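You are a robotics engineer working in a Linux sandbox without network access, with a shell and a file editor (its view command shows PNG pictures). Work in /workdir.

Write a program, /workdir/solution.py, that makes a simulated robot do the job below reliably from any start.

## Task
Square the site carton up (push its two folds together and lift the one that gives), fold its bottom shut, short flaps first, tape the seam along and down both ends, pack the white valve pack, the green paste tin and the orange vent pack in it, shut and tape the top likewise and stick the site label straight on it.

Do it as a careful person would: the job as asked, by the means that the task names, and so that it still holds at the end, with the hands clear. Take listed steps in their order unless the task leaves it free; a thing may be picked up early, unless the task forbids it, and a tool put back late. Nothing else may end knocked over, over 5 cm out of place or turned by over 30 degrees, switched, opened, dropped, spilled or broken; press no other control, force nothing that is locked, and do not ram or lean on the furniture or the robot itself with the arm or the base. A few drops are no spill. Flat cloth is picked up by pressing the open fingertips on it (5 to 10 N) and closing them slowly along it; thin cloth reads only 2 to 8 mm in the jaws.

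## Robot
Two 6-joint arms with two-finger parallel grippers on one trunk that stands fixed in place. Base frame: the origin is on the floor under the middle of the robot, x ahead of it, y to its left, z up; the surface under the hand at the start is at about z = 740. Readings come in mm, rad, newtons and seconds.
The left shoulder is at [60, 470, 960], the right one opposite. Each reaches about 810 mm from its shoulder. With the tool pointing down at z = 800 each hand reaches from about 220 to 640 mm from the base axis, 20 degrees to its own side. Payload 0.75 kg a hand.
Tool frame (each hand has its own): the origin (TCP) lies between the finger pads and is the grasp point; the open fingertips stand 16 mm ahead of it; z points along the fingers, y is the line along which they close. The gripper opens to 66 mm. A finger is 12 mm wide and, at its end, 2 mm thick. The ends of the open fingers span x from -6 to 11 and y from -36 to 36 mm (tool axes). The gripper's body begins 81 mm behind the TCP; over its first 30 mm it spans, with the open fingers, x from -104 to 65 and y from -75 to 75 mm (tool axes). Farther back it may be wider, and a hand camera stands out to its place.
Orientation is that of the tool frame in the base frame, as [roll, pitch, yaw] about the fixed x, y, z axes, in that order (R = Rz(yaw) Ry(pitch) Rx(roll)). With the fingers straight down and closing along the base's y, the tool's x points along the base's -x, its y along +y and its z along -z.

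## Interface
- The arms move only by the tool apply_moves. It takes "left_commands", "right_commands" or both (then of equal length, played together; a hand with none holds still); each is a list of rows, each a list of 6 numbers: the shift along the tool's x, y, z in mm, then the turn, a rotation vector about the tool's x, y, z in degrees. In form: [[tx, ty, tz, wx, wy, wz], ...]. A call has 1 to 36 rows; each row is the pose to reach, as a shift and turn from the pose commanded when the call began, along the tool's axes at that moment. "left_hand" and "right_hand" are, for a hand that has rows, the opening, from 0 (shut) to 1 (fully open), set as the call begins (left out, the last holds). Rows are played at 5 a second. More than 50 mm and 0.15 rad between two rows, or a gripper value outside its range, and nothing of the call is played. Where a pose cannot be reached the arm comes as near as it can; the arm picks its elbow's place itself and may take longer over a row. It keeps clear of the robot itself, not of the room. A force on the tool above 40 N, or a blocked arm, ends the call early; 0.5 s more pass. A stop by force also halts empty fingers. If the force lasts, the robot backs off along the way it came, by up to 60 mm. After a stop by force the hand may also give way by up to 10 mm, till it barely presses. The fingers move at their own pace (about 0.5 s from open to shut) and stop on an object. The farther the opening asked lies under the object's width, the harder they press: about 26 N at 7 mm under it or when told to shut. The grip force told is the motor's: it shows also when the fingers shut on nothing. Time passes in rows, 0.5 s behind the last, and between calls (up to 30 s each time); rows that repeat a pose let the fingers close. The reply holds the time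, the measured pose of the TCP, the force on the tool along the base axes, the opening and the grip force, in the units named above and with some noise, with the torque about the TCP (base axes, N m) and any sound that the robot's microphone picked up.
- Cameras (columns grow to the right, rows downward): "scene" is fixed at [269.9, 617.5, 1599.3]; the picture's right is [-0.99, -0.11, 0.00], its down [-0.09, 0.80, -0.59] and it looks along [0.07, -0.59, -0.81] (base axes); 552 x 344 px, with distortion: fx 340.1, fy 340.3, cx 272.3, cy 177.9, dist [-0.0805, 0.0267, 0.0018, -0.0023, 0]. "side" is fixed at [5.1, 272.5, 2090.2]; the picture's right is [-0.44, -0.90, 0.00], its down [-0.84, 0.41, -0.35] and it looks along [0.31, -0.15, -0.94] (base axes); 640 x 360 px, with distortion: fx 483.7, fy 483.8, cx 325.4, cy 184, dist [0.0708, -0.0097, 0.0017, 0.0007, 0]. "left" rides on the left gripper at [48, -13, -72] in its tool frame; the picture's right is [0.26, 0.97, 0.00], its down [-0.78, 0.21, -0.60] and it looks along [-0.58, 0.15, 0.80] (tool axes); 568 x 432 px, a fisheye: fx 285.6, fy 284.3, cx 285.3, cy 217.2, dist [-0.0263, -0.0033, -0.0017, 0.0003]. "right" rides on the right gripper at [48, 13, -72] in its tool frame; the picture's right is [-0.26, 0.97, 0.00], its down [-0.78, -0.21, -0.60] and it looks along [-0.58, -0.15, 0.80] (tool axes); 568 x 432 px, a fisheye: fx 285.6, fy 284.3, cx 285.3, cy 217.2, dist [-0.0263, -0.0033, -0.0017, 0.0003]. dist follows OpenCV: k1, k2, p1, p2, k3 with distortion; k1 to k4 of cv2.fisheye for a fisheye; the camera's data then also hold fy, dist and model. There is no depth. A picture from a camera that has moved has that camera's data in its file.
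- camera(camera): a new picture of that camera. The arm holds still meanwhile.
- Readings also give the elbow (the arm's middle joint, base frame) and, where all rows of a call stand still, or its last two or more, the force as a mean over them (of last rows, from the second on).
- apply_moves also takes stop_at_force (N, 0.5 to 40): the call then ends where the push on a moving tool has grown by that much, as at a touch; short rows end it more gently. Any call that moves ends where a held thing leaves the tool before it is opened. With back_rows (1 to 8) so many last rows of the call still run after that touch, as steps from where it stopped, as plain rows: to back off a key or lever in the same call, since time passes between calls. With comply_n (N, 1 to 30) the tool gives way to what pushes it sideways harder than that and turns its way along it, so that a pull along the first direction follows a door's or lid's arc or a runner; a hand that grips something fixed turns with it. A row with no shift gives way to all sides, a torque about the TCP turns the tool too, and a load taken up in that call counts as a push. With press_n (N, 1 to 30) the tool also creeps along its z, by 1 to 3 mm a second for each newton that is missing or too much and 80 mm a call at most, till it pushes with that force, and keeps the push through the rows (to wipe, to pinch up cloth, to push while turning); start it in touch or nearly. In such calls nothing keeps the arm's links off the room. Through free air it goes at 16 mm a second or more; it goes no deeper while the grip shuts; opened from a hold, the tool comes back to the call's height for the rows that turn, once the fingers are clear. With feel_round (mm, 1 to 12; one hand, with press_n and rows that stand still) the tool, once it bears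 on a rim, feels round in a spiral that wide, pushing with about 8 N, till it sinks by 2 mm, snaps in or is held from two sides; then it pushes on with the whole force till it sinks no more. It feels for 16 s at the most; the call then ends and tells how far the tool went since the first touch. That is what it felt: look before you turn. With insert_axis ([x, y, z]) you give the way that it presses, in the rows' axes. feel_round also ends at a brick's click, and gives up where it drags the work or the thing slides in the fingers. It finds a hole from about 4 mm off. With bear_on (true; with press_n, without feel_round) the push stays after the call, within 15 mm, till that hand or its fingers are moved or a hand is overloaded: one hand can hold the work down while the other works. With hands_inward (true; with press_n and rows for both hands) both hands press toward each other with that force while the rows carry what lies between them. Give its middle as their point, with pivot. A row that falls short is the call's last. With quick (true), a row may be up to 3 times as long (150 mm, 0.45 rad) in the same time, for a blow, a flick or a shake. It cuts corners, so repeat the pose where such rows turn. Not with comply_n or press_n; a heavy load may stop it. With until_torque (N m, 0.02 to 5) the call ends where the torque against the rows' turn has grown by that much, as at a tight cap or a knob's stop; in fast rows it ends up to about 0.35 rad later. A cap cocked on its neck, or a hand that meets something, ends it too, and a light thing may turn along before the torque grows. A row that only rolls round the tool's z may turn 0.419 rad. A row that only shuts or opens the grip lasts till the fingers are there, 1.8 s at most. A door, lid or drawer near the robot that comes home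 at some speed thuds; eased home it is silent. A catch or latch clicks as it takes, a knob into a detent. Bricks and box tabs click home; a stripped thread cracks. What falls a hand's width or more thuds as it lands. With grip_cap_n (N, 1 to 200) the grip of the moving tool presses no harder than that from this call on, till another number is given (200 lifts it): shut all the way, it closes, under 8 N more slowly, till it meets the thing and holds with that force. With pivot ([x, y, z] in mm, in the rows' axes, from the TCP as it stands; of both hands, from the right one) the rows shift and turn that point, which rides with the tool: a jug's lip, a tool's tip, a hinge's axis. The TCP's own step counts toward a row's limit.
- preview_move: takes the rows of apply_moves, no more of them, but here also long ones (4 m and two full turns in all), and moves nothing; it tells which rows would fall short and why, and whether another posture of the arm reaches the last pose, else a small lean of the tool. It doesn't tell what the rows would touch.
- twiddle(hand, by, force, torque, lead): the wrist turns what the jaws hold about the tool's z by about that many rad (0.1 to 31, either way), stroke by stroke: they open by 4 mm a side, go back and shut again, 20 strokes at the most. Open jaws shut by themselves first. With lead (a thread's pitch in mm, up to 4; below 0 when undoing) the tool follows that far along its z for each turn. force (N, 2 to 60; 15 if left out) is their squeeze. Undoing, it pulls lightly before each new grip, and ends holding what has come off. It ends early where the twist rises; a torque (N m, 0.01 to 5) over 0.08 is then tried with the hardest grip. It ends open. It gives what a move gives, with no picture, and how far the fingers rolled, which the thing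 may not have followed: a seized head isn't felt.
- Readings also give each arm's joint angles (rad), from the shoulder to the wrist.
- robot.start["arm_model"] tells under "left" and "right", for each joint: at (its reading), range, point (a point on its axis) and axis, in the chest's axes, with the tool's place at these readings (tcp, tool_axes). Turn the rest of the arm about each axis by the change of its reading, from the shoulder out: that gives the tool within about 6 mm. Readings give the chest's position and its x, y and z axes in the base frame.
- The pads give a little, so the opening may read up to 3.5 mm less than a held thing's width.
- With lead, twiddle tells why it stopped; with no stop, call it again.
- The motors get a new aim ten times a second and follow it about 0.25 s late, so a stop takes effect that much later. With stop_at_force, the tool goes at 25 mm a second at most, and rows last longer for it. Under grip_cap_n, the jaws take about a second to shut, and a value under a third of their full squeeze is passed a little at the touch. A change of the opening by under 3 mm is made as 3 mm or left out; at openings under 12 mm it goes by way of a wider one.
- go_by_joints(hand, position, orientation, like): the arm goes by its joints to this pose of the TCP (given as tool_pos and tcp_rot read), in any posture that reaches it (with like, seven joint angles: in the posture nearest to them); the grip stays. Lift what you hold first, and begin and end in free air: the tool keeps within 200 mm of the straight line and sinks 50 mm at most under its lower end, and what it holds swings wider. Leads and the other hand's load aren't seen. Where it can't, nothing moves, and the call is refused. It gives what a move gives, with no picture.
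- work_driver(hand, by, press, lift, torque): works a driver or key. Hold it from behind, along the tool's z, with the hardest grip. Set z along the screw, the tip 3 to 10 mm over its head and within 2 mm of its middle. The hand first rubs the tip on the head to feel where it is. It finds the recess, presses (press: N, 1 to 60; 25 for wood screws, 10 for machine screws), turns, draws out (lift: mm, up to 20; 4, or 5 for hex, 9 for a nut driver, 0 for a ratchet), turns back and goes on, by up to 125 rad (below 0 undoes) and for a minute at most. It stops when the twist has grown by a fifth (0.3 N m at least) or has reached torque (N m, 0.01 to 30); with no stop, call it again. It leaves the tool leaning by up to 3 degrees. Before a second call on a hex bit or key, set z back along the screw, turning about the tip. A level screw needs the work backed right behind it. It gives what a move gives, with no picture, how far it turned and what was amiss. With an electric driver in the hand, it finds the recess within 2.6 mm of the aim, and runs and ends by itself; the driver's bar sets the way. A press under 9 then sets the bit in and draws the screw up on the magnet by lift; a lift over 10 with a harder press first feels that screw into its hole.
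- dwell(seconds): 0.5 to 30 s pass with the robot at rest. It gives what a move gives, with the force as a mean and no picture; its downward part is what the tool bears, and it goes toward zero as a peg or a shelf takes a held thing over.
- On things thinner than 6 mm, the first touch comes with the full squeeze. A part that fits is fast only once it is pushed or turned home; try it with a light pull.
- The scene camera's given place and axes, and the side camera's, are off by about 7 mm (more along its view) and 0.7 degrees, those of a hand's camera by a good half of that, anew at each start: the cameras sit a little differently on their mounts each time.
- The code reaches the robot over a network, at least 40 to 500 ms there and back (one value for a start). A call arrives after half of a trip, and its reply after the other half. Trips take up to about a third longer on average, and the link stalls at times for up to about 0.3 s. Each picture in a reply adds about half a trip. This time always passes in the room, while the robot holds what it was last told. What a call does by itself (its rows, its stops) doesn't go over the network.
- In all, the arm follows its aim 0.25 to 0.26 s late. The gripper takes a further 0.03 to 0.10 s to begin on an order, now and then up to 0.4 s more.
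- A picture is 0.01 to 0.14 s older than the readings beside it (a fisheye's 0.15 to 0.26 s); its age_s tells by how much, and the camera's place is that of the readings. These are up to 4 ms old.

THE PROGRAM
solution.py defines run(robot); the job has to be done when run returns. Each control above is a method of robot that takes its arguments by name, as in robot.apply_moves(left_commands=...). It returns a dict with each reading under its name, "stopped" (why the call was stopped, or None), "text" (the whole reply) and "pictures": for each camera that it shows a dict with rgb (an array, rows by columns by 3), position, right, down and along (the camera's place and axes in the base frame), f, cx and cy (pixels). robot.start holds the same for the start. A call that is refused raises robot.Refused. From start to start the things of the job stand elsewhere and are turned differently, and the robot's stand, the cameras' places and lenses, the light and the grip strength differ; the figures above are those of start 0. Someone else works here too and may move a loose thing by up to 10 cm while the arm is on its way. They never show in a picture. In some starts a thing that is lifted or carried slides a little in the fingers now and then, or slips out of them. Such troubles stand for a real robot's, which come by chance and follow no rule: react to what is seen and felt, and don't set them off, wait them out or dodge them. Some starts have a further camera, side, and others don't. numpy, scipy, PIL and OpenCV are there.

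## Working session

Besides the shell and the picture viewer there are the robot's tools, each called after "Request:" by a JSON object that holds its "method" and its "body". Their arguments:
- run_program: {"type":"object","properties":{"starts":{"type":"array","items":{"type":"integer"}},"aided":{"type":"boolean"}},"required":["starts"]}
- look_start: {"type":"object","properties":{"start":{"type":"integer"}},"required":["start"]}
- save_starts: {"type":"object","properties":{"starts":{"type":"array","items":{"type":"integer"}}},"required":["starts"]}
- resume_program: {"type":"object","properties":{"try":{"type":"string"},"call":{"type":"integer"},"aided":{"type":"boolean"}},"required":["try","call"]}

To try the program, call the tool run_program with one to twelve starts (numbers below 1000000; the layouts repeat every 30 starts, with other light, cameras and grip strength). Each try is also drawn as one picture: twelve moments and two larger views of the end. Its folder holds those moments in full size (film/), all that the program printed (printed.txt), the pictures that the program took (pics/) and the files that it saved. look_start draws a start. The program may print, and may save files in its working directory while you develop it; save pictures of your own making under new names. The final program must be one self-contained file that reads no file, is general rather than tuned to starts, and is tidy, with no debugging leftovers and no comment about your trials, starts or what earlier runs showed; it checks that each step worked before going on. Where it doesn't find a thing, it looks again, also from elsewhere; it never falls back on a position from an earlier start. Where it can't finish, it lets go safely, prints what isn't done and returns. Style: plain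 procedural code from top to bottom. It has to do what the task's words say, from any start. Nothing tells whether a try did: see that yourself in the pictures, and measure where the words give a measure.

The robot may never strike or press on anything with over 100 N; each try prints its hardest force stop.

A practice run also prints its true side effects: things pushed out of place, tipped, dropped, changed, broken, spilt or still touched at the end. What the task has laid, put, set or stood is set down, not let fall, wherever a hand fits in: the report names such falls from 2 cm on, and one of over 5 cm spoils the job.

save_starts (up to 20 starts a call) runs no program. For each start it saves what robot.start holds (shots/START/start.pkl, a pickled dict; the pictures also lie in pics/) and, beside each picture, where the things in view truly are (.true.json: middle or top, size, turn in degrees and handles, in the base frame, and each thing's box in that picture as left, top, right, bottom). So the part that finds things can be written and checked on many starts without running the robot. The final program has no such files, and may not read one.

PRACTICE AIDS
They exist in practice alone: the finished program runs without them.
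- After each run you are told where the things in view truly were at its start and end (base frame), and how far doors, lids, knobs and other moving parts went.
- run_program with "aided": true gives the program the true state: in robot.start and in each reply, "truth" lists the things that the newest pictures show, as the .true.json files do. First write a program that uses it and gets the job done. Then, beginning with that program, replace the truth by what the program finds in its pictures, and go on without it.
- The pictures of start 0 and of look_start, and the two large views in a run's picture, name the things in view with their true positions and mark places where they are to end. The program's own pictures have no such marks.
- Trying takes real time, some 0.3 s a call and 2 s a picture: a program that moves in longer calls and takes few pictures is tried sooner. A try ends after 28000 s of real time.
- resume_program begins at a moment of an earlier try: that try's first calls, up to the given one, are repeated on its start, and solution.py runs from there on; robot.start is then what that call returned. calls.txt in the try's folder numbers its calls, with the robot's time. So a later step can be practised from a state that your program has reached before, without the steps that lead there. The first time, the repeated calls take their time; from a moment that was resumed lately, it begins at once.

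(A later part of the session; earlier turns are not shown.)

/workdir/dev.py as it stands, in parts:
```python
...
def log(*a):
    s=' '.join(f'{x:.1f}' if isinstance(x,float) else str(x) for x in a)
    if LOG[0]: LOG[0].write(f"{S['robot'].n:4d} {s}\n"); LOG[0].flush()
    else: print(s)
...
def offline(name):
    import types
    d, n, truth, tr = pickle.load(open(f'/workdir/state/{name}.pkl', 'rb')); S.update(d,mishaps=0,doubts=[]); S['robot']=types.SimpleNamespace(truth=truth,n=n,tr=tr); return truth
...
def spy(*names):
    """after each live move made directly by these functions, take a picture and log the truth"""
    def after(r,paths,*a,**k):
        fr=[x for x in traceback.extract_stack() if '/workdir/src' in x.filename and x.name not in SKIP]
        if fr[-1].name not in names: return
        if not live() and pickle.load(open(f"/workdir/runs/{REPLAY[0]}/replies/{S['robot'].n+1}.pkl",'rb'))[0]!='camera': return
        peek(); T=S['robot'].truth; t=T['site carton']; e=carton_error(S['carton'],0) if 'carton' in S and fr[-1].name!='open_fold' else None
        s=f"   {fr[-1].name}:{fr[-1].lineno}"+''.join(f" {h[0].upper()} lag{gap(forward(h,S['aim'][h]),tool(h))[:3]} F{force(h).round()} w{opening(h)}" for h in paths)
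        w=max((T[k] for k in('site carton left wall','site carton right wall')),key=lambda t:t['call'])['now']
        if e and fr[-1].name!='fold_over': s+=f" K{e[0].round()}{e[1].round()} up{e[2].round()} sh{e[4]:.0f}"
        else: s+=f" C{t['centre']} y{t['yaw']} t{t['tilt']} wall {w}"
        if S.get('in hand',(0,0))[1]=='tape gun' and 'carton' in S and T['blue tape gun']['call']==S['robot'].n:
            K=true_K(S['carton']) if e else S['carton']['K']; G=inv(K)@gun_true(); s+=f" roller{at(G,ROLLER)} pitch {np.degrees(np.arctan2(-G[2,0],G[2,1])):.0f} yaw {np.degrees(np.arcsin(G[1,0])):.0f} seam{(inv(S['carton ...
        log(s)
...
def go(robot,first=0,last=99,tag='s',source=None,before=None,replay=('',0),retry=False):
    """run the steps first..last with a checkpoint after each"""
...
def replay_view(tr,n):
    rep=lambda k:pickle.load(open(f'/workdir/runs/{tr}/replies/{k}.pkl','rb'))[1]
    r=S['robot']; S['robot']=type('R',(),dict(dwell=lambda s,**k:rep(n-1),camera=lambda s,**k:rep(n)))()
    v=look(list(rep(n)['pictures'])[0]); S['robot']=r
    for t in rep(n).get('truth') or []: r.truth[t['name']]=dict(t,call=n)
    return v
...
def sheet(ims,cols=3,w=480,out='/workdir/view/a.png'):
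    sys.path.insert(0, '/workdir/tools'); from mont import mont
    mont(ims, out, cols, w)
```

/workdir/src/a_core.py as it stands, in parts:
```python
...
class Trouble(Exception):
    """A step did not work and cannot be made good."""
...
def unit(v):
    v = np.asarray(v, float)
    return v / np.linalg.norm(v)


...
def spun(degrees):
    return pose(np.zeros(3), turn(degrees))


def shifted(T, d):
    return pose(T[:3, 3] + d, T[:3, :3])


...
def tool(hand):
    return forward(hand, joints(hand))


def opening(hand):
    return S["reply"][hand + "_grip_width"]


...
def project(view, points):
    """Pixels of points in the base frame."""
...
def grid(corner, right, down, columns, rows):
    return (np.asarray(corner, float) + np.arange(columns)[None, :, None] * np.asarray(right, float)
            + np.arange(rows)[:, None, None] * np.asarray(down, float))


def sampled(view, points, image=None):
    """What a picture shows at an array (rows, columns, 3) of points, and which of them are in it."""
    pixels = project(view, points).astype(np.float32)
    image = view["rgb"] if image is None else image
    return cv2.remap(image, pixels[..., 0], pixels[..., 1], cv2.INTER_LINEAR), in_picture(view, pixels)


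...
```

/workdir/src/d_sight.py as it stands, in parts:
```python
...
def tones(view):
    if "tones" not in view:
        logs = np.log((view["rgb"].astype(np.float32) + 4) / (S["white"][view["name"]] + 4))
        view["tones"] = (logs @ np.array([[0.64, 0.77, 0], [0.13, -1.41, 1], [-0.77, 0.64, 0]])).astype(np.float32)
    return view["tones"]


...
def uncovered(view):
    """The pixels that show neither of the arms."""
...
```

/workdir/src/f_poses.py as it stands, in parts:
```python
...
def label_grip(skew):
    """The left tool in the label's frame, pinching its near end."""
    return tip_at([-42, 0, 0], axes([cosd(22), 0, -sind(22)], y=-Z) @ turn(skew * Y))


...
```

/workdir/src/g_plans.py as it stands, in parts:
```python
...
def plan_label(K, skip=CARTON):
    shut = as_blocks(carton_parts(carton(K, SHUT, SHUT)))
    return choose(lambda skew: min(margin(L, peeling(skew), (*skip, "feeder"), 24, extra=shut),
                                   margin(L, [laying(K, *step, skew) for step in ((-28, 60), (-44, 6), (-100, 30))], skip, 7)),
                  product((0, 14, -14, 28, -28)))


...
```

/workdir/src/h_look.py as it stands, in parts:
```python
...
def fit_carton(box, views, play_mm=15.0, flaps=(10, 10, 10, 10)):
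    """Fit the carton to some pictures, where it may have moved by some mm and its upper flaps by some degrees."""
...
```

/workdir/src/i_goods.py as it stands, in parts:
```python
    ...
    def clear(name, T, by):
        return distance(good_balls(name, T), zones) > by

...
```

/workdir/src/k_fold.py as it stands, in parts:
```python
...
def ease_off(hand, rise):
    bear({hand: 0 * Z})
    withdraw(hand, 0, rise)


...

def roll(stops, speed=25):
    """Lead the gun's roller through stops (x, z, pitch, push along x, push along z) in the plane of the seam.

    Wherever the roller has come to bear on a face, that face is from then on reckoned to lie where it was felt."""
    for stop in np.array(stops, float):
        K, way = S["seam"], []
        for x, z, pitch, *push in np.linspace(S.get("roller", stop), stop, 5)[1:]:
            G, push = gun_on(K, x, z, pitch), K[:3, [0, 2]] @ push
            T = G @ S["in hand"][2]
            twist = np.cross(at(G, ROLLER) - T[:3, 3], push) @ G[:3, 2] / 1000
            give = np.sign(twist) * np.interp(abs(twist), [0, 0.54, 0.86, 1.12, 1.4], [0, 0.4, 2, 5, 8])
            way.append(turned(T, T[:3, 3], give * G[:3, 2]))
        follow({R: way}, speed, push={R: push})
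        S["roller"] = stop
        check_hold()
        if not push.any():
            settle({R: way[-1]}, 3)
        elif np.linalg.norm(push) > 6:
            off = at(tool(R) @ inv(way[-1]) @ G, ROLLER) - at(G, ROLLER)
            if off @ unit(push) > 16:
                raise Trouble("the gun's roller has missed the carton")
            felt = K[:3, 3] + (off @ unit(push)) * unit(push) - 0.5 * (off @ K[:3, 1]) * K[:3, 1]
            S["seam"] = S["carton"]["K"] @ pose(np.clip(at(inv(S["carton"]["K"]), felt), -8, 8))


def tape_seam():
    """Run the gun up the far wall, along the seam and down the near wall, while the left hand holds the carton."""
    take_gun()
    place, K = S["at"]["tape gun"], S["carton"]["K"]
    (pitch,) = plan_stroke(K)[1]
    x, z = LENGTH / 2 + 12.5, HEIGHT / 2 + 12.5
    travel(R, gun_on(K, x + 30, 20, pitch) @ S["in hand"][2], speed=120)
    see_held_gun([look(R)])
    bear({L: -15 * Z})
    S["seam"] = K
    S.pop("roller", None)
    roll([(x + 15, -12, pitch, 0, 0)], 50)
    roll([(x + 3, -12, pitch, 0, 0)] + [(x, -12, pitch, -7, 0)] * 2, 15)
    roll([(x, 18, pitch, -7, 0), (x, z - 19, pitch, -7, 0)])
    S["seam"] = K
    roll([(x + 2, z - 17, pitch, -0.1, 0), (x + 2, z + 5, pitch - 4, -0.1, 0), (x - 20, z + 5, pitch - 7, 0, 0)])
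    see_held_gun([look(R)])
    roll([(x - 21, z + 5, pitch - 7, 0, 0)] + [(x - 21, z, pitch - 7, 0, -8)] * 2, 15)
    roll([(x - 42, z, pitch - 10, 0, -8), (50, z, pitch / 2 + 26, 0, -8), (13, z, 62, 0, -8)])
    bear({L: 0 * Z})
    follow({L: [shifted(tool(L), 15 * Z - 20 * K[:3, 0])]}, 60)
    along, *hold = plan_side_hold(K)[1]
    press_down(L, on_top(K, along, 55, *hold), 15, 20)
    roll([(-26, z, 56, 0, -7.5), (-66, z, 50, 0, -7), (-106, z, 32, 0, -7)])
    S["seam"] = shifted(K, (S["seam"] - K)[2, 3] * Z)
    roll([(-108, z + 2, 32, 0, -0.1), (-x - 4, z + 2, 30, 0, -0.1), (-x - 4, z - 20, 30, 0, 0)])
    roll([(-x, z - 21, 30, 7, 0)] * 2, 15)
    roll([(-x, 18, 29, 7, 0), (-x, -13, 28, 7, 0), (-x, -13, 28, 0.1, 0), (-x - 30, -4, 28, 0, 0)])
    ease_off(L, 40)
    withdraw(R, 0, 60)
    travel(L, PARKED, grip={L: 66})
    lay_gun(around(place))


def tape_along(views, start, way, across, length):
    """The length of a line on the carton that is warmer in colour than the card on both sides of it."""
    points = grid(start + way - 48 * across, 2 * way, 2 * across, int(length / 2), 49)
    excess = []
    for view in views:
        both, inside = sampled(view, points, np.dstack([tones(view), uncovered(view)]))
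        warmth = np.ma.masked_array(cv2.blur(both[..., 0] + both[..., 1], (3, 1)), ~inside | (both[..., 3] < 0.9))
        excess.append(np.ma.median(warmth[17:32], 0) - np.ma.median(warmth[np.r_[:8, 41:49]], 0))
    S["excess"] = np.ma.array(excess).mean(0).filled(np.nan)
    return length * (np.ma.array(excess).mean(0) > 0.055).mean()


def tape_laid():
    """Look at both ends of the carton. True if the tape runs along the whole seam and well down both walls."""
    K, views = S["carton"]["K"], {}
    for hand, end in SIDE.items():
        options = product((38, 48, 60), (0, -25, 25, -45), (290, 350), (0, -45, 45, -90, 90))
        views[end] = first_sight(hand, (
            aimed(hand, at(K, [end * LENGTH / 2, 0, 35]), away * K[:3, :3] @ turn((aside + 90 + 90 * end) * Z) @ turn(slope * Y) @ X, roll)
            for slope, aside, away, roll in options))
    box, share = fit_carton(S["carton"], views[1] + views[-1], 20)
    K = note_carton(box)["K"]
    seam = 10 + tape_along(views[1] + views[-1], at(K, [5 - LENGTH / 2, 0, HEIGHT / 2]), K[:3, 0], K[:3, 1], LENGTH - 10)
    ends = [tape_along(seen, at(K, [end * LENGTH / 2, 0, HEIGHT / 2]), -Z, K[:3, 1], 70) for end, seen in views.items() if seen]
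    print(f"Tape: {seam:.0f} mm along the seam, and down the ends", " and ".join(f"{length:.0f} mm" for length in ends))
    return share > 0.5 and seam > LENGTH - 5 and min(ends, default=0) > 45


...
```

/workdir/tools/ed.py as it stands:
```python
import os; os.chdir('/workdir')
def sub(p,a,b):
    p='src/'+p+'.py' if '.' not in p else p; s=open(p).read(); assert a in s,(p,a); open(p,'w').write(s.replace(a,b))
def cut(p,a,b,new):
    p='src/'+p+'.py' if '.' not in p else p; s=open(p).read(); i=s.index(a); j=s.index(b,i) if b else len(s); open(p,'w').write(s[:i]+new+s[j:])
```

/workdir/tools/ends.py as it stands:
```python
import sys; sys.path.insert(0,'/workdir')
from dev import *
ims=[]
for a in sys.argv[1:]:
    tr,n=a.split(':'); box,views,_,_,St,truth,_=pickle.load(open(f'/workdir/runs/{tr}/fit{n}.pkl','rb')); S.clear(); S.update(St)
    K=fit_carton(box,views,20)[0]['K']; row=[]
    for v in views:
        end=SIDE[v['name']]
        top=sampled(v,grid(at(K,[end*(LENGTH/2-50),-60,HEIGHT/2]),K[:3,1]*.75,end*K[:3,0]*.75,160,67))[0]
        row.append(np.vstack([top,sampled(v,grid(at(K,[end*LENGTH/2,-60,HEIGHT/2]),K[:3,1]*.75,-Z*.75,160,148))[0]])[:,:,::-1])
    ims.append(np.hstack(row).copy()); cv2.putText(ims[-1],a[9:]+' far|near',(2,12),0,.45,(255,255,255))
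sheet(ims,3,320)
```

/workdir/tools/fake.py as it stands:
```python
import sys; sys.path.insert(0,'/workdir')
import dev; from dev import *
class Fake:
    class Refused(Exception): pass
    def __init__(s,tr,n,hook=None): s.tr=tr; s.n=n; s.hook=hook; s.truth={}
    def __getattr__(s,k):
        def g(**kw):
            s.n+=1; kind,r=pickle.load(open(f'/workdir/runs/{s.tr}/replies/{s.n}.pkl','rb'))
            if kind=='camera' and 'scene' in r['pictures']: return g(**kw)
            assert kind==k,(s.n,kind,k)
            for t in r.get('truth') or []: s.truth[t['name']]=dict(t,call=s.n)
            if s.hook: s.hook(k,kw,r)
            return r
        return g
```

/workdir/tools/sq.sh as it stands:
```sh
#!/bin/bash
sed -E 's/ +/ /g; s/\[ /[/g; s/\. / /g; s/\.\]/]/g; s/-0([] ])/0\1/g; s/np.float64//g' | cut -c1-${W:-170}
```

View /workdir/view/a.png

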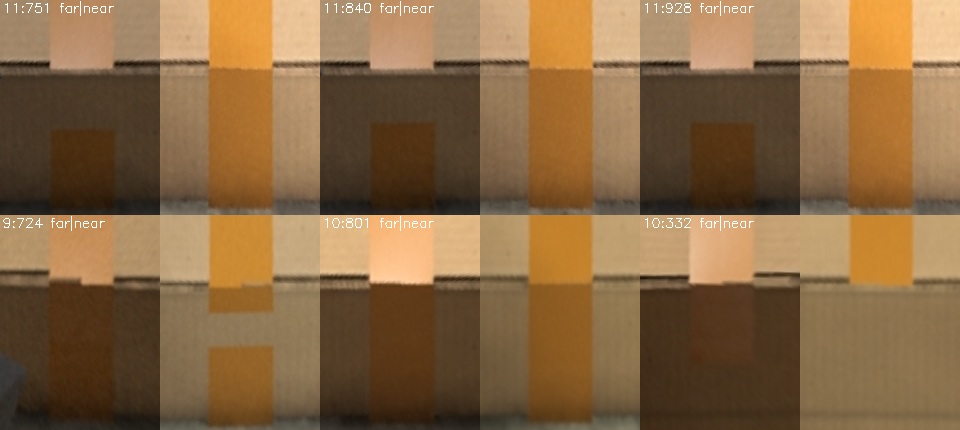

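```bash
cd /workdir && cat > tools/rolls.py <<'E'
"""rolls.py TRY:STEP:FIRST-LAST ... : replay a taping step offline and list the roller's stops"""
import sys; sys.path.insert(0,'/workdir/tools')
from fake import *
G=vars(dev); G['print']=lambda *a:None
f0=G['check_hold']
for a in sys.argv[1:]:
    tr,step,*spans=a.split(':'); spans=[tuple(map(int,s.split('-'))) for s in spans]; n=int(tr.split('start')[1]); S.clear(); offline(f's{n}_{step}'); assert S['robot'].tr==tr
    S['robot']=Fake(tr,S['robot'].n); print(a)
    def hook():
        n=S['robot'].n
        if n>spans[-1][1]: raise StopIteration
        fr=sys._getframe(1)
        if fr.f_code.co_name=='roll' and any(a<=n<=b for a,b in spans):
            l=fr.f_locals; K=S['carton']['K']; M=inv(K)@tool(R)@inv(S['in hand'][2])
            off=K[:3,:3].T@(at(tool(R)@inv(l['way'][-1])@l['G'],ROLLER)-at(l['G'],ROLLER))
            print(n,l['stop'].round(),'rigid',at(M,ROLLER).round(),'off',off.round(),'w',opening(R),' '.join(x[7:] for x in S['reply']['text'].split('\n') if x.startswith('heard')))
    G['check_hold']=hook
    try: STEPS[int(step)][1]()
    except StopIteration: pass
E
python3 tools/rolls.py 073_start11:11:700-709:785-791 073_start10:11:741-749 073_start9:11:666-674:696-704 073_start10:5:303-311 2>&1 | tools/sq.sh
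```

```text
073_start11:11:700-709:785-791
700 [128 70 88 0 0] rigid [127 1 70] off [0 1 0] w 21.8 
701 [106 70 85 0 0] rigid [105 0 69] off [-1 0 -1] w 21.8 
704 [105 70 85 0 0] rigid [103 -1 70] off [-2 -1 0] w 21.8 
705 [105 65 85 0 -8] rigid [105 -2 62] off [0 -2 -3] w 21.8 snap, rip
706 [105 65 85 0 -8] rigid [106 -1 62] off [1 -2 0] w 21.8 
707 [84 65 82 0 -8] rigid [87 1 62] off [3 -1 0] w 21.8 rip
708 [50 65 72 0 -8] rigid [53 2 63] off [4 -1 1] w 21.8 rip, rip
709 [13 65 62 0 -8] rigid [18 -1 63] off [8 -4 0] w 21.8 rip, rip
785 [126 -12 92 -7 0] rigid [94 -1 -5] off [-2 3 0] w 25.2 
786 [126 18 92 -7 0] rigid [91 -3 25] off [-2 2 0] w 25.5 
787 [126 46 92 -7 0] rigid [81 0 59] off [-10 5 6] w 25.5 
788 [128 48 92 0 0] rigid [126 3 52] off [-2 3 3] w 21.8 snap, rip
789 [128 70 88 0 0] rigid [127 2 72] off [-1 2 2] w 21.8 
790 [106 70 85 0 0] rigid [104 1 71] off [-2 1 1] w 21.8 
073_start10:11:741-749
741 [129 -12 92 0 0] rigid [131 -1 -17] off [2 -1 -5] w 21.8 
744 [126 -12 92 -7 0] rigid [109 -1 -3] off [10 1 3] w 22.9 rip
745 [126 -12 92 -7 0] rigid [109 -1 -4] off [2 1 2] w 22.9 
746 [126 18 92 -7 0] rigid [109 -3 22] off [2 0 -3] w 22.9 snap, rip
747 [126 46 92 -7 0] rigid [109 -1 50] off [2 2 -3] w 22.9 rip
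748 [128 48 92 0 0] rigid [128 1 48] off [0 1 0] w 21.8 
749 [128 70 88 0 0] rigid [126 1 70] off [-2 1 -1] w 21.8 
073_start9:11:666-674:696-704
668 [129 -12 92 0 0] rigid [130 1 -11] off [1 1 1] w 21.6 
669 [126 -12 92 -7 0] rigid [111 1 -1] off [12 2 6] w 22.9 rip
670 [126 -12 92 -7 0] rigid [111 1 -1] off [4 3 5] w 22.9 
671 [126 18 92 -7 0] rigid [111 -2 23] off [4 2 -1] w 22.9 snap, rip
672 [126 46 92 -7 0] rigid [111 -4 50] off [4 2 -3] w 22.9 rip
673 [128 48 92 0 0] rigid [128 1 49] off [0 1 1] w 21.6 
674 [128 70 88 0 0] rigid [129 0 70] off [1 0 0] w 21.6 
696 [-130 45 30 0 0] rigid [-128 -1 52] off [2 -1 0] w 21.6 
699 [-126 44 30 7 0] rigid [-115 2 61] off [6 2 3] w 21.8 rip
700 [-126 44 30 7 0] rigid [-114 2 62] off [1 4 4] w 21.8 
701 [-126 18 29 7 0] rigid [-119 9 56] off [-3 12 24] w 21.6 
702 [-126 -13 28 7 0] rigid [-122 5 36] off [-2 13 36] w 23.1 
703 [-126 -13 28 0 0] rigid [-128 -5 -2] off [-3 3 4] w 21.8 rip
704 [-156 -4 28 0 0] rigid [-155 -7 4] off [0 1 0] w 21.8 
073_start10:5:303-311
303 [-130 45 30 0 0] rigid [-128 -1 50] off [2 -1 -1] w 21.8 
306 [-126 44 30 7 0] rigid [-114 1 62] off [7 2 5] w 21.8 
307 [-126 44 30 7 0] rigid [-111 2 63] off [3 2 6] w 21.8 
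308 [-126 18 29 7 0] rigid [-113 9 57] off [1 11 26] w 21.8 
309 [-126 -13 28 7 0] rigid [-111 7 39] off [3 14 40] w 23.2 
310 [-126 -13 28 0 0] rigid [-118 -6 -1] off [0 2 6] w 22.0 
311 [-156 -4 28 0 0] rigid [-148 -7 3] off [0 1 1] w 22.0 
```

```bash
cd /workdir && python3 tools/rolls.py 073_start11:11:695-699:724-730 073_start11:5:313-319 2>&1 | tools/sq.sh; cat > /tmp/t.py <<'E'
import sys; sys.path.insert(0,'/workdir')
from dev import *
best=[]
for f in glob.glob('runs/073_start10/fit*.pkl'):
    box,views,_,_,St,truth,_=pickle.load(open(f,'rb')); S.update(St)
    T=S['at']['leaflet']@spun(-61.3*Y)
    for v in views:
        P=grid(at(T,[309,210,0]),-T[:3,1]*.5,-T[:3,0]*.5,840,618); im,ins=sampled(v,P)
        best.append((ins.mean()**2/np.linalg.norm(v['place'][:3,3]-P[300,420]),f,im[:,:,::-1].copy()))
best.sort(key=lambda b:-b[0]); sheet([b[2] for b in best[:2]],2,560)
E
python3 /tmp/t.py
```

```text
073_start11:11:695-699:724-730
695 [126 -12 92 -7 0] rigid [101 1 -3] off [4 3 2] w 24.2 rip
696 [126 -12 92 -7 0] rigid [98 0 -3] off [-3 4 2] w 24.8 
697 [126 18 92 -7 0] rigid [96 -5 23] off [-2 0 -2] w 24.9 
698 [126 46 92 -7 0] rigid [96 -5 49] off [0 0 -3] w 24.9 
699 [128 48 92 0 0] rigid [127 1 48] off [-1 1 0] w 21.8 
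725 [-126 44 30 7 0] rigid [-109 1 53] off [10 1 0] w 23.3 rip
726 [-126 44 30 7 0] rigid [-109 2 49] off [2 3 -3] w 23.3 rip
727 [-126 18 29 7 0] rigid [-108 0 26] off [4 2 0] w 23.5 rip
728 [-126 -13 28 7 0] rigid [-108 -1 -6] off [4 2 0] w 23.5 snap, rip
729 [-126 -13 28 0 0] rigid [-115 -5 -16] off [3 -1 -3] w 23.5 
730 [-156 -4 28 0 0] rigid [-147 -3 -3] off [1 0 1] w 23.5 
073_start11:5:313-319
313 [126 18 92 -7 0] rigid [104 -1 25] off [0 2 1] w 23.8 rip
314 [126 46 92 -7 0] rigid [102 -1 58] off [-2 2 6] w 23.8 rip
315 [128 48 92 0 0] rigid [128 -1 49] off [0 -1 1] w 21.8 rip
316 [128 70 88 0 0] rigid [126 0 71] off [-2 0 1] w 21.8 
317 [106 70 85 0 0] rigid [105 0 70] off [-1 0 0] w 21.8 
```

View /workdir/view/a.png

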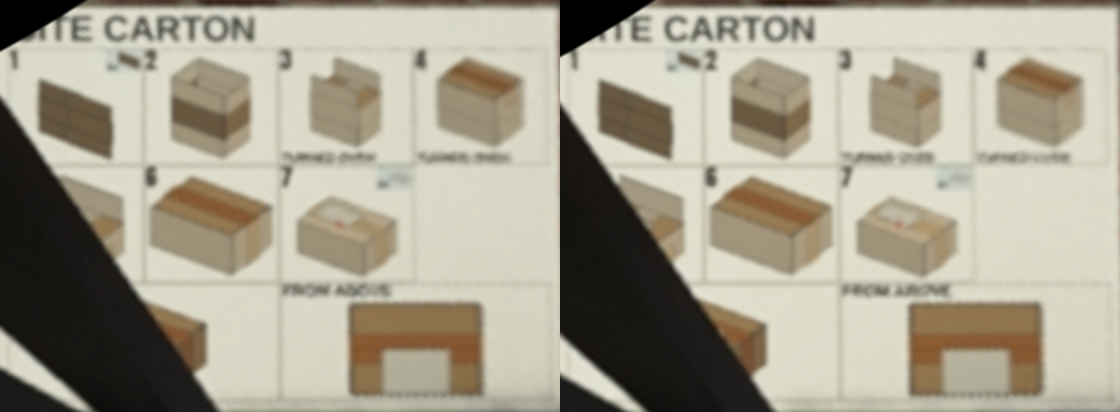

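```bash
cd /workdir && cat > /tmp/e.py <<'E'
import sys; sys.path.insert(0,'/workdir/tools')
from ed import *
sub('k_fold','''            twist = np.cross(at(G, ROLLER) - T[:3, 3], push) @ G[:3, 2] / 1000
''','''            weight, centre = S["load"][R]
            twist = (np.cross(at(G, ROLLER) - T[:3, 3], push) + np.cross(T[:3, :3] @ centre, weight * Z)) @ G[:3, 2] / 1000
''')
sub('k_fold','''        elif np.linalg.norm(push) > 6:''','''        elif np.linalg.norm(push) > 2:''')
sub('k_fold','''            if off @ unit(push) > 16:
                raise Trouble("the gun's roller has missed the carton")
''','')
sub('k_fold','felt), -8, 8))','felt), [-16, -8, -8], [16, 8, 8]))')
cut('k_fold','    roll([(x + 3, -12, pitch, 0, 0)]','    S["seam"] = K\n    roll([(x + 2','''    roll([(x + 3, -12, pitch, 0, 0)] + [(x, -12, pitch, -WALL[0], 0)] * 2, 15)
    roll([(x, 18, pitch, -WALL[0], 0), (x, z - 21, pitch, -WALL[0], 0)])
''')
cut('k_fold','    S["seam"] = shifted(K, (S["seam"]','    ease_off(L, 40)','''    S["seam"] = K
    roll([(-108, z + 3, 32, 0, -0.1), (-x - 5, z + 3, 30, 0, -0.1), (-x - 4, z - 26, 30, 0, 0)])
    roll([(-x, z - 26, 30, WALL[1], 0)] * 2, 15)
    roll([(-x, 15, 29, WALL[1], 0), (-x, -13, 28, WALL[1], 0), (-x, -13, 28, 0.1, 0), (-x - 30, -4, 28, 0, 0)])
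''')
sub('k_fold','def roll(','WALL = [4.0, 3.0]\n\n\ndef roll(')
sub('dev.py',"yaw {np.degrees(np.arcsin(G[1,0])):.0f} seam","axle{np.degrees(np.arcsin(G[[0,2],2])).round()} {' '.join(x[7:] for x in S['reply']['text'].split(chr(10)) if x.startswith('heard'))} seam")
E
python3 /tmp/e.py; grep CHECKPOINT runs/073_start11/log.txt | tr '\n' ' ' | sed -E 's/ +[0-9]+ CHECKPOINT//g; s/073_start11 //g'; cp state/s11_5.pkl state/w11_5.pkl;  cp state/s11_11.pkl state/w11_11.pkl
cat > solution.py <<'E'
import sys; sys.path.insert(0,'/workdir')
import dev
from dev import *
def once():
    spy('roll'); dev.STEPS=[(n,lambda:(tape_seam(),tape_laid())) for n,_ in STEPS]
def run(robot): go(robot,5,5,tag='x',source='w11_5',before=once)
E
cp solution.py tools/tape_stub.py; cat > tools/rl.sh <<'E'
#!/bin/bash
grep -E "roll:|Tape|FAIL|stopped" /workdir/runs/$1/log.txt | sed -E 's/roll:[0-9]+ R lag[^w]*w/w/; s/ (K|C)\[.*roller/ /' | /workdir/tools/sq.sh
E
chmod +x tools/rl.sh
```

```text
 s11_1 45 s11_2 129 s11_3 193 s11_4 209 s11_5 290 s11_6 368 s11_7 393 s11_8 466 s11_9 517 s11_10 571 s11_11 674 s11_12 934 s11_13 1013 s11_14 1036 s11_15 1038 
```

Request:
{"method": "resume_program", "body": {"try": "073_start11", "call": 674, "aided": true}}

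```text
start 11: the program ran to its end; ended at 1577 s after 111 calls; force stops 0; side effects: none; picture: runs/074_start11/film.png
truly, at the start (base frame, mm): site carton middle [305.0, -123.0, 742.0], turned -92.0 degrees; white valve pack middle [342.0, 182.0, 759.0], turned -178.0 degrees; site carton inside top [261.0, -121.0, 818.0], turned -92.0 degrees; green paste tin middle [393.0, 345.0, 758.0], turned -134.0 degrees; orange vent pack middle [323.0, 102.0, 756.0], turned 90.0 degrees; site label middle [495.0, 132.0, 815.0], turned -72.0 degrees; site carton left wall middle [307.0, -88.0, 748.0], turned to 2.0 degrees (shut 90.0, open 0.0); site carton left top flap middle [392.0, -91.0, 748.0], turned to 0.0 degrees (shut 90.0, open 0.0); site carton front top flap middle [394.0, -127.0, 742.0], turned to 0.0 degrees (shut 90.0, open 0.0); site carton left bottom flap middle [222.0, -85.0, 748.0], turned to 0.0 degrees (shut 90.0, open 0.0); site carton front bottom flap middle [217.0, -119.0, 742.0], turned to 0.0 degrees (shut 90.0, open 0.0); site carton back wall middle [299.0, -273.0, 751.0], turned to 178.0 degrees (shut 90.0, open 0.0); site carton back top flap middle [388.0, -276.0, 751.0], turned to 0.0 degrees (shut 90.0, open 0.0); label feeder middle [519.0, 140.0, 777.0], turned -72.0 degrees; site carton back bottom flap middle [210.0, -269.0, 751.0], turned to 0.0 degrees (shut 90.0, open 0.0); blue tape gun middle [392.0, -494.0, 769.0], turned 24.0 degrees
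truly, at the end (base frame, mm): site carton middle [456.0, -90.0, 792.0], turned -39.0 degrees; white valve pack middle [370.0, -99.0, 766.0], turned -128.0 degrees; site carton inside top [408.0, -150.0, 748.0], turned -39.0 degrees; green paste tin middle [483.0, -172.0, 765.0], turned -160.0 degrees; orange vent pack middle [425.0, -131.0, 759.0], turned 51.0 degrees; site label middle [495.0, 132.0, 815.0], turned -72.0 degrees; carton leaflet middle [695.0, -310.0, 873.0], turned -93.0 degrees; site carton right top flap middle [466.0, -196.0, 841.0], turned to 87.2 degrees (shut 90.0, open 0.0); site carton right wall middle [496.0, -220.0, 792.0], turned to 89.8 degrees (shut 90.0, open 0.0); site carton back top flap middle [379.0, -187.0, 867.0], turned to 51.6 degrees (shut 90.0, open 0.0); site carton left top flap middle [351.0, -104.0, 841.0], turned to 87.2 degrees (shut 90.0, open 0.0); site carton left wall middle [321.0, -80.0, 792.0], turned to 89.8 degrees (shut 90.0, open 0.0); site carton front top flap middle [437.0, -113.0, 866.0], turned to 52.5 degrees (shut 90.0, open 0.0); site carton back wall middle [360.0, -210.0, 792.0], turned to 90.2 degrees (shut 90.0, open 0.0); site carton left bottom flap middle [351.0, -104.0, 745.0], turned to 89.7 degrees (shut 90.0, open 0.0); site carton back bottom flap middle [384.0, -180.0, 742.0], turned to 90.0 degrees (shut 90.0, open 0.0)
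truly, parts that move: site carton left wall turns from 90 (shut) to 0 (open) degrees: 2 at the start, 2 to 135 on the way, 89.8 at the end; site carton left top flap turns from 90 (shut) to 0 (open) degrees: 0 at the start, 0 to 127.6 on the way, 87.2 at the end; site carton front top flap turns from 90 (shut) to 0 (open) degrees: 0 at the start, -0.6 to 90.3 on the way, 52.5 at the end; site carton left bottom flap turns from 90 (shut) to 0 (open) degrees: 0 at the start, 0 to 130.8 on the way, 89.7 at the end; site carton front bottom flap turns from 90 (shut) to 0 (open) degrees: 0 at the start, -4.7 to 90.3 on the way, 90 at the end; site carton back wall turns from 90 (shut) to 0 (open) degrees: 178 at the start, 45 to 178 on the way, 90.2 at the end; site carton back top flap turns from 90 (shut) to 0 (open) degrees: 0 at the start, -1.6 to 90.3 on the way, 51.6 at the end; site carton back bottom flap turns from 90 (shut) to 0 (open) degrees: 0 at the start, 0 to 90.3 on the way, 90 at the end
```

```bash
cd /workdir && tools/rl.sh 074_start11
```

```text
 309 w21.8 [131.3 17.1 -18.4] pitch 103 axle[7 -2] seam[0 0]
 311 w21.8 [131.3 17.1 -18.4] pitch 103 axle[7 -2] seam[0 0]
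 313 w21.8 [130 15.3 -14.2] pitch 102 axle[11 -3] seam[0 0]
 315 w21.8 [117.7 16.8 -11.7] pitch 103 axle[6 -2] seam[0 0]
 317 w21.8 [90.6 18.5 -3 ] pitch 106 axle[6 -2] seam[0 0]
 319 w21.8 [75.4 14.5 -2.5] pitch 106 axle[7 -2] seam[-16 0]
 321 w21.8 [76.6 9.9 24.6] pitch 106 axle[8 -3] seam[-16 0]
 323 w21.8 [83.3 7.2 53.4] pitch 106 axle[9 -3] seam[-16 0]
 325 w21.8 [126.5 15.2 52.8] pitch 103 axle[6 -2] seam[0 0]
 327 w21.8 [127.9 13.3 69.4] pitch 99 axle[9 -2] seam[0 0]
 329 w21.8 [107.1 11.7 73.7] pitch 96 axle[7 -2] seam[0 0]
 333 w21.8 [105.9 6.6 73.6] pitch 96 axle[8 -2] seam[0 0]
 335 w21.8 [105.9 6.6 73.6] pitch 96 axle[8 -2] seam[0 0]
 337 w21.8 [107.5 11.4 74.2] pitch 96 axle[9 -2] seam[0 0]
 339 w21.8 [105.8 5.6 59.6] pitch 96 axle[9 -1] seam[0 0]
 341 w21.8 [105.4 7.6 51.5] pitch 96 axle[9 -1] seam[0 -7.3]
 343 w21.8 [83.5 7.5 52.6] pitch 94 axle[7 0] seam[0 -8]
 345 w21.8 [44.5 3.9 57.7] pitch 84 axle[7 0] seam[0 -8]
 347 w21.8 [1.2 -0.6 61.1] pitch 76 axle[8 0] seam[0 -8]
 355 w21.7 [-35.4 -3 69.7] pitch 69 axle[7 -1] seam[0 -8]
 357 w21.7 [-73.7 -9.3 74 ] pitch 63 axle[7 -1] seam[0 -8]
 359 w21.8 [-120 -15.7 71 ] pitch 48 axle[8 -1] seam[0 -8]
 361 w21.8 [-106.8 -17.6 95.2] pitch 45 axle[7 -2] seam[0 0]
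 363 w21.8 [-128.3 -20.9 101.8] pitch 43 axle[8 -2] seam[0 0]
 365 w21.8 [-132.6 -17.9 74.5] pitch 43 axle[7 -3] seam[0 0]
 367 w21.8 [-113.6 -18.6 74.2] pitch 41 axle[6 -2] seam[0 0]
 369 w21.8 [-103.4 -15.4 72.2] pitch 41 axle[7 -2] seam[10.8 0 ]
 371 w21.9 [-107.2 -15.4 46.8] pitch 41 axle[7 -2] seam[16 0]
 373 w21.9 [-107.6 -16.6 21.3] pitch 39 axle[6 -2] seam[16 0]
 375 w21.9 [-120.1 -15.5 17.6] pitch 40 axle[8 -2] seam[16 0]
 377 w21.9 [-147.8 -16.8 33.5] pitch 40 axle[8 -3] seam[16 0]
 379 w21.9 [-147.8 -16.8 33.5] pitch 40 axle[8 -3] seam[16 0]
 381 w21.9 [-149.6 -21.7 32.9] pitch 40 axle[8 -1] seam[16 0]
 401 Tape: 40 mm along the seam, and down the ends 0 mm and 12 mm
```

```bash
cd /workdir && sed -i "s/go(robot,5,5,tag='x',source='w11_5'/go(robot,11,11,tag='x',source='w11_11'/" solution.py; tail -1 solution.py
```

```text
def run(robot): go(robot,11,11,tag='x',source='w11_11',before=once)
```

Request:
{"method": "resume_program", "body": {"try": "073_start11", "call": 674, "aided": true}}

```text
start 11: the program ran to its end; ended at 1579 s after 109 calls; force stops 0; side effects: none; picture: runs/075_start11/film.png
truly, at the start (base frame, mm): site carton middle [305.0, -123.0, 742.0], turned -92.0 degrees; white valve pack middle [342.0, 182.0, 759.0], turned -178.0 degrees; site carton inside top [261.0, -121.0, 818.0], turned -92.0 degrees; green paste tin middle [393.0, 345.0, 758.0], turned -134.0 degrees; orange vent pack middle [323.0, 102.0, 756.0], turned 90.0 degrees; site label middle [495.0, 132.0, 815.0], turned -72.0 degrees; site carton left wall middle [307.0, -88.0, 748.0], turned to 2.0 degrees (shut 90.0, open 0.0); site carton left top flap middle [392.0, -91.0, 748.0], turned to 0.0 degrees (shut 90.0, open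 0.0); site carton front top flap middle [394.0, -127.0, 742.0], turned to 0.0 degrees (shut 90.0, open 0.0); site carton left bottom flap middle [222.0, -85.0, 748.0], turned to 0.0 degrees (shut 90.0, open 0.0); site carton front bottom flap middle [217.0, -119.0, 742.0], turned to 0.0 degrees (shut 90.0, open 0.0); site carton back wall middle [299.0, -273.0, 751.0], turned to 178.0 degrees (shut 90.0, open 0.0); site carton back top flap middle [388.0, -276.0, 751.0], turned to 0.0 degrees (shut 90.0, open 0.0); label feeder middle [519.0, 140.0, 777.0], turned -72.0 degrees; site carton back bottom flap middle [210.0, -269.0, 751.0], turned to 0.0 degrees (shut 90.0, open 0.0); blue tape gun middle [392.0, -494.0, 769.0], turned 24.0 degrees
truly, at the end (base frame, mm): site carton middle [456.0, -90.0, 792.0], turned -39.0 degrees; site label middle [495.0, 132.0, 815.0], turned -72.0 degrees; carton leaflet middle [695.0, -310.0, 873.0], turned -93.0 degrees; site carton right top flap middle [465.0, -196.0, 839.0], turned to 90.0 degrees (shut 90.0, open 0.0); site carton right wall middle [495.0, -219.0, 792.0], turned to 89.8 degrees (shut 90.0, open 0.0); site carton left top flap middle [350.0, -104.0, 839.0], turned to 90.0 degrees (shut 90.0, open 0.0); site carton left wall middle [320.0, -80.0, 792.0], turned to 89.8 degrees (shut 90.0, open 0.0); site carton back top flap middle [384.0, -180.0, 843.0], turned to 90.2 degrees (shut 90.0, open 0.0); site carton front top flap middle [432.0, -119.0, 843.0], turned to 90.3 degrees (shut 90.0, open 0.0); site carton back wall middle [360.0, -210.0, 792.0], turned to 90.2 degrees (shut 90.0, open 0.0); blue tape gun middle [405.0, -621.0, 769.0], turned 15.0 degrees; label feeder middle [519.0, 140.0, 777.0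], turned -72.0 degrees
truly, parts that move: site carton left wall turns from 90 (shut) to 0 (open) degrees: 2 at the start, 2 to 89.8 on the way, 89.8 at the end; site carton left top flap turns from 90 (shut) to 0 (open) degrees: 0 at the start, 0 to 90 on the way, 90 at the end; site carton front top flap turns from 90 (shut) to 0 (open) degrees: 0 at the start, 0 to 90.3 on the way, 90.3 at the end; site carton left bottom flap turns from 90 (shut) to 0 (open) degrees: 0 at the start, 0 to 0 on the way, 0 at the end; site carton front bottom flap turns from 90 (shut) to 0 (open) degrees: 0 at the start, 0 to 0 on the way, 0 at the end; site carton back wall turns from 90 (shut) to 0 (open) degrees: 178 at the start, 90.2 to 178 on the way, 90.2 at the end; site carton back top flap turns from 90 (shut) to 0 (open) degrees: 0 at the start, 0 to 90.3 on the way, 90.2 at the end; site carton back bottom flap turns from 90 (shut) to 0 (open) degrees: 0 at the start, 0 to 90 on the way, 90 at the end
```

```bash
cd /workdir && tools/rl.sh 075_start11
```

```text
 693 w21.8 [141.2 2.8 -8.6] pitch 92 axle[2 -1] seam[0 0]
 695 w21.8 [127.7 3.6 -13.9] pitch 93 axle[0 -1] seam[0 0]
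 697 w21.8 [127.7 3.6 -13.9] pitch 93 axle[0 -1] seam[0 0]
 699 w21.8 [126.2 2.8 -9.9] pitch 93 axle[-1 -1] seam[0 0]
 701 w21.9 [125.3 8.8 -8 ] pitch 91 axle[-3 -2] seam[0 0]
 703 w21.9 [125.3 8.8 -8 ] pitch 91 axle[-3 -2] seam[0.6 0 ]
 705 w22.0 [124.9 3.8 18.5] pitch 91 axle[2 -1] seam[0.3 0 ]
 707 w22.1 [125.4 0.2 45 ] pitch 90 axle[5 -1] seam[-1.1 0 ]
 709 w21.8 [126.9 9.2 50.8] pitch 92 axle[-3 -2] seam[0 0]
 711 w21.8 [128.4 9.1 73 ] pitch 88 axle[-3 -2] seam[0 0]
 713 w21.8 [102.4 6.2 74.6] pitch 86 axle[0 -2] seam[0 0]
 717 w21.8 [101.8 2.7 73.1] pitch 85 axle[-1 -1] seam[0 0]
 719 w21.8 [102.4 1.1 65.1] pitch 85 axle[0 -1] rip seam[0 0]
 721 w21.8 [103.2 1.4 65 ] pitch 85 axle[0 -1] seam[0 -2.4]
 723 w21.8 [82.8 1 65.4] pitch 83 axle[2 0] rip seam[0 -2.8]
 725 w21.8 [47.5 4.5 65.3] pitch 73 axle[0 -1] rip, rip seam[0 -2.5]
 727 w21.8 [13 2.5 64.8] pitch 62 axle[0 0] rip, rip seam[0 -2]
 736 w21.8 [-28.9 4.9 64.6] pitch 57 axle[-1 -1] rip, rip seam[0 -1.2]
 738 w21.8 [-66.9 2.6 64.6] pitch 50 axle[1 0] rip, rip seam[0 -1.2]
 740 w21.9 [-106.8 4 64.2] pitch 33 axle[0 0] rip, rip seam[0 -0.7]
 742 w21.8 [-110.9 2.4 67.2] pitch 33 axle[0 -2] seam[0 0]
 744 w21.8 [-135.3 2.1 67.2] pitch 32 axle[-1 -2] seam[0 0]
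 746 w21.8 [-133.3 2.4 41.4] pitch 31 axle[0 -2] seam[0 0]
 748 w21.8 [-134.7 1.4 39.2] pitch 32 axle[-1 -2] seam[0 0]
 750 w21.8 [-134.2 0.9 38.1] pitch 31 axle[0 -1] seam[0 0]
 752 w22.0 [-126 -0.9 35.1] pitch 32 axle[-1 0] seam[0 0]
 754 w22.0 [-126.7 2.2 32 ] pitch 33 axle[0 -1] seam[4.4 0 ]
 756 w22.2 [-126 3.8 5.4] pitch 33 axle[0 -1] seam[5.3 0 ]
 758 w22.6 [-126.3 4.3 -23.8] pitch 33 axle[0 -1] seam[7.7 0 ]
 760 w22.6 [-127.1 1.7 -30.4] pitch 34 axle[1 0] seam[9.9 0 ]
 762 w22.6 [-156.3 2.9 -15.8] pitch 33 axle[1 0] seam[9.9 0 ]
 783 Tape: 227 mm along the seam, and down the ends 30 mm and 26 mm
```

```bash
cd /workdir && python3 - <<'E'
import sys; sys.path.insert(0,'/workdir/tools')
from ed import *
sub('k_fold','WALL = [4.0, 3.0]','WALL = [5.5, 5.0, 0]')
sub('k_fold',', -12, pitch',', WALL[2], pitch')
E
```

```text
(no output)
```

Request:
{"method": "resume_program", "body": {"try": "073_start11", "call": 674, "aided": true}}

```text
start 11: the program ran to its end; ended at 1581 s after 103 calls; force stops 0; side effects: none; picture: runs/076_start11/film.png
truly, at the start (base frame, mm): site carton middle [305.0, -123.0, 742.0], turned -92.0 degrees; white valve pack middle [342.0, 182.0, 759.0], turned -178.0 degrees; site carton inside top [261.0, -121.0, 818.0], turned -92.0 degrees; green paste tin middle [393.0, 345.0, 758.0], turned -134.0 degrees; orange vent pack middle [323.0, 102.0, 756.0], turned 90.0 degrees; site label middle [495.0, 132.0, 815.0], turned -72.0 degrees; site carton left wall middle [307.0, -88.0, 748.0], turned to 2.0 degrees (shut 90.0, open 0.0); site carton left top flap middle [392.0, -91.0, 748.0], turned to 0.0 degrees (shut 90.0, open 0.0); site carton front top flap middle [394.0, -127.0, 742.0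], turned to 0.0 degrees (shut 90.0, open 0.0); site carton left bottom flap middle [222.0, -85.0, 748.0], turned to 0.0 degrees (shut 90.0, open 0.0); site carton front bottom flap middle [217.0, -119.0, 742.0], turned to 0.0 degrees (shut 90.0, open 0.0); site carton back wall middle [299.0, -273.0, 751.0], turned to 178.0 degrees (shut 90.0, open 0.0); site carton back top flap middle [388.0, -276.0, 751.0], turned to 0.0 degrees (shut 90.0, open 0.0); label feeder middle [519.0, 140.0, 777.0], turned -72.0 degrees; site carton back bottom flap middle [210.0, -269.0, 751.0], turned to 0.0 degrees (shut 90.0, open 0.0); blue tape gun middle [392.0, -494.0, 769.0], turned 24.0 degrees
truly, at the end (base frame, mm): site carton middle [456.0, -90.0, 792.0], turned -39.0 degrees; site label middle [495.0, 132.0, 815.0], turned -72.0 degrees; carton leaflet middle [695.0, -310.0, 873.0], turned -93.0 degrees; site carton right top flap middle [466.0, -196.0, 839.0], turned to 90.0 degrees (shut 90.0, open 0.0); site carton left top flap middle [350.0, -104.0, 839.0], turned to 90.0 degrees (shut 90.0, open 0.0); site carton right wall middle [495.0, -220.0, 792.0], turned to 89.8 degrees (shut 90.0, open 0.0); site carton left wall middle [320.0, -80.0, 792.0], turned to 89.8 degrees (shut 90.0, open 0.0); site carton back top flap middle [384.0, -180.0, 843.0], turned to 90.2 degrees (shut 90.0, open 0.0); site carton front top flap middle [432.0, -119.0, 843.0], turned to 90.3 degrees (shut 90.0, open 0.0); site carton back wall middle [360.0, -210.0, 792.0], turned to 90.2 degrees (shut 90.0, open 0.0); blue tape gun middle [404.0, -621.0, 769.0], turned 15.0 degrees; label feeder middle [519.0, 140.0, 777.0], turned -72.0 degrees
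truly, parts that move: site carton left wall turns from 90 (shut) to 0 (open) degrees: 2 at the start, 2 to 89.8 on the way, 89.8 at the end; site carton left top flap turns from 90 (shut) to 0 (open) degrees: 0 at the start, 0 to 90 on the way, 90 at the end; site carton front top flap turns from 90 (shut) to 0 (open) degrees: 0 at the start, 0 to 90.3 on the way, 90.3 at the end; site carton left bottom flap turns from 90 (shut) to 0 (open) degrees: 0 at the start, 0 to 0 on the way, 0 at the end; site carton front bottom flap turns from 90 (shut) to 0 (open) degrees: 0 at the start, 0 to 0 on the way, 0 at the end; site carton back wall turns from 90 (shut) to 0 (open) degrees: 178 at the start, 90.2 to 178 on the way, 90.2 at the end; site carton back top flap turns from 90 (shut) to 0 (open) degrees: 0 at the start, 0 to 90.3 on the way, 90.2 at the end; site carton back bottom flap turns from 90 (shut) to 0 (open) degrees: 0 at the start, 0 to 90 on the way, 90 at the end
```

```bash
cd /workdir && tools/rl.sh 076_start11 | sed -n '4,14p;21,40p'
```

```text
 701 w23.0 [126.7 -1.8 0.4] pitch 90 axle[3 1] snap, rip seam[-3 0]
 703 w23.0 [125.8 -3.5 14.4] pitch 90 axle[2 1] snap, rip seam[-3.1 0 ]
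 705 w23.0 [125.8 -3.5 41.4] pitch 90 axle[2 1] rip seam[-2.9 0 ]
 707 w21.8 [129.5 0.2 47.1] pitch 92 axle[-1 1] seam[0 0]
 709 w21.8 [125.5 0.3 69.3] pitch 88 axle[-1 1] seam[0 0]
 711 w21.8 [105 -1 69.2] pitch 86 axle[0 1] seam[0 0]
 715 w21.8 [101 -5.4 82.3] pitch 86 axle[1 2] seam[0 0]
 717 w21.8 [101.3 -10.3 69.5] pitch 86 axle[1 3] seam[0 0]
 719 w21.8 [104 -5.9 65.1] pitch 85 axle[-1 3] seam[0 -7.4]
 721 w21.8 [83.1 -4.4 65.6] pitch 83 axle[1 3] rip, rip seam[0 -8]
 723 w21.8 [41.8 0.3 65.4] pitch 73 axle[-2 2] rip, rip seam[0 -8]
 744 w21.8 [-144.6 -3.2 40.1] pitch 33 axle[-1 0] seam[0 0]
 746 w22.2 [-126.6 -4.2 44.1] pitch 31 axle[-3 0] seam[0 0]
 748 w22.7 [-127 -4 35.9] pitch 33 axle[-2 1] seam[9.1 0 ]
 750 w23.0 [-127.1 -1.6 10.1] pitch 34 axle[-2 0] rip seam[13.5 0 ]
 752 w23.0 [-126.2 -3.9 -18.9] pitch 33 axle[-1 0] snap, rip seam[15.6 0 ]
 754 w23.0 [-132 -5.3 -29.1] pitch 35 axle[-1 1] seam[15.8 0 ]
 756 w23.0 [-163 -5.1 -14.3] pitch 35 axle[-1 1] seam[15.8 0 ]
 777 Tape: 227 mm along the seam, and down the ends 70 mm and 70 mm
```

```bash
cd /workdir && cat > /tmp/e.py <<'E'
import sys; sys.path.insert(0,'/workdir/tools')
from ed import *
sub('k_fold','WALL = [5.5, 5.0, 0]\n\n\n','')
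sub('k_fold','def tape_seam():','def tape_seam(newtons):')
cut('k_fold','    roll([(x + 15, WALL','    roll([(x - 42, z','''    slack = opening(R)
    roll([(x + 15, -12, pitch, 0, 0)], 50)
    roll([(x + 3, -12, pitch, 0, 0)] + [(x, -12, pitch, -newtons, 0)] * 2, 15)
    far = max(5.2, newtons - max(0, opening(R) - slack - 1.5))  # less, where the gun pries the jaws apart
    roll([(x, -10, pitch, -far, 0), (x, 18, pitch, -far, 0), (x, z - 20, pitch, -far, 0)])
    S["seam"] = K
    roll([(x + 2, z - 17, pitch, -0.1, 0), (x + 2, z + 5, pitch - 4, -0.1, 0), (x - 19, z + 5, pitch - 7, 0, 0)])
    roll([(x - 20, z, pitch - 7, 0, -8)] * 2, 15)
''')
cut('k_fold','    roll([(-x, z - 26, 30, WALL','    ease_off(L, 40)','''    roll([(-x, z - 26, 30, newtons, 0)] * 3, 15)
    roll([(-x, 15, 29, newtons, 0), (-x, -9, 28, newtons, 0), (-x, -9, 28, 0.1, 0), (-x - 30, 0, 28, 0, 0)])
''')
sub('k_fold','        tape_seam()\n','        tape_seam((6.2, 7.2, 5.5)[S[end]])\n')
sub('k_fold','-Z, K[:3, 1], 70)','-Z, K[:3, 1], 50)'); sub('k_fold','default=0) > 45','default=0) > 43')
sub('k_fold','''    S["excess"] = np.ma.array(excess).mean(0).filled(np.nan)
''','')
E
python3 /tmp/e.py; cat > /tmp/t.py <<'E'
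import sys; sys.path.insert(0,'/workdir')
from dev import *
ims=[]
for n,c in ((9,743),(10,820),(11,952)):
    S.clear(); offline(f's{n}_12'); v=replay_view(f'073_start{n}',c); skew=plan_label(S['carton']['K'])[1][0]
    P=at(tool(L) @ inv(label_grip(skew)), grid([-25, -25, 0], 10 * X, 10 * Y, 8, 6))
    im=v['rgb'][:,:,::-1].copy()
    for p in project(v,P).reshape(-1,2): cv2.circle(im,tuple(p.astype(int).tolist()),1,(0,255,0),-1)
    print(n,np.median(sampled(v,P,tones(v))[0].reshape(-1,3),0).round(2).tolist(),sampled(v,P,uncovered(v))[0].mean())
    ims.append(cv2.rotate(im,cv2.ROTATE_180)[60:400,110:460])
box,views,_,_,St,truth,_=pickle.load(open('runs/072_start0/fit407.pkl','rb')); S.clear(); S.update(St); K=fit_carton(box,views,20)[0]['K']
ims.append(sampled(views[1],grid(at(K,[-125,-120,HEIGHT/2]),K[:3,0],K[:3,1],250,240))[0][:,:,::-1].copy())
sheet(ims,4,260); print(COLOURS['white'])
E
python3 /tmp/t.py
```

```text
9 [-0.05999999865889549, 0.03999999910593033, -0.7400000095367432] 0.4166666666666667
10 [0.07000000029802322, 0.05000000074505806, -0.33000001311302185] 0.875
11 [0.05000000074505806, 0.05999999865889549, -0.5099999904632568] 0.875
([-0.3, -0.1, 0.2], [-0.03, 0.15, 2.0])
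```

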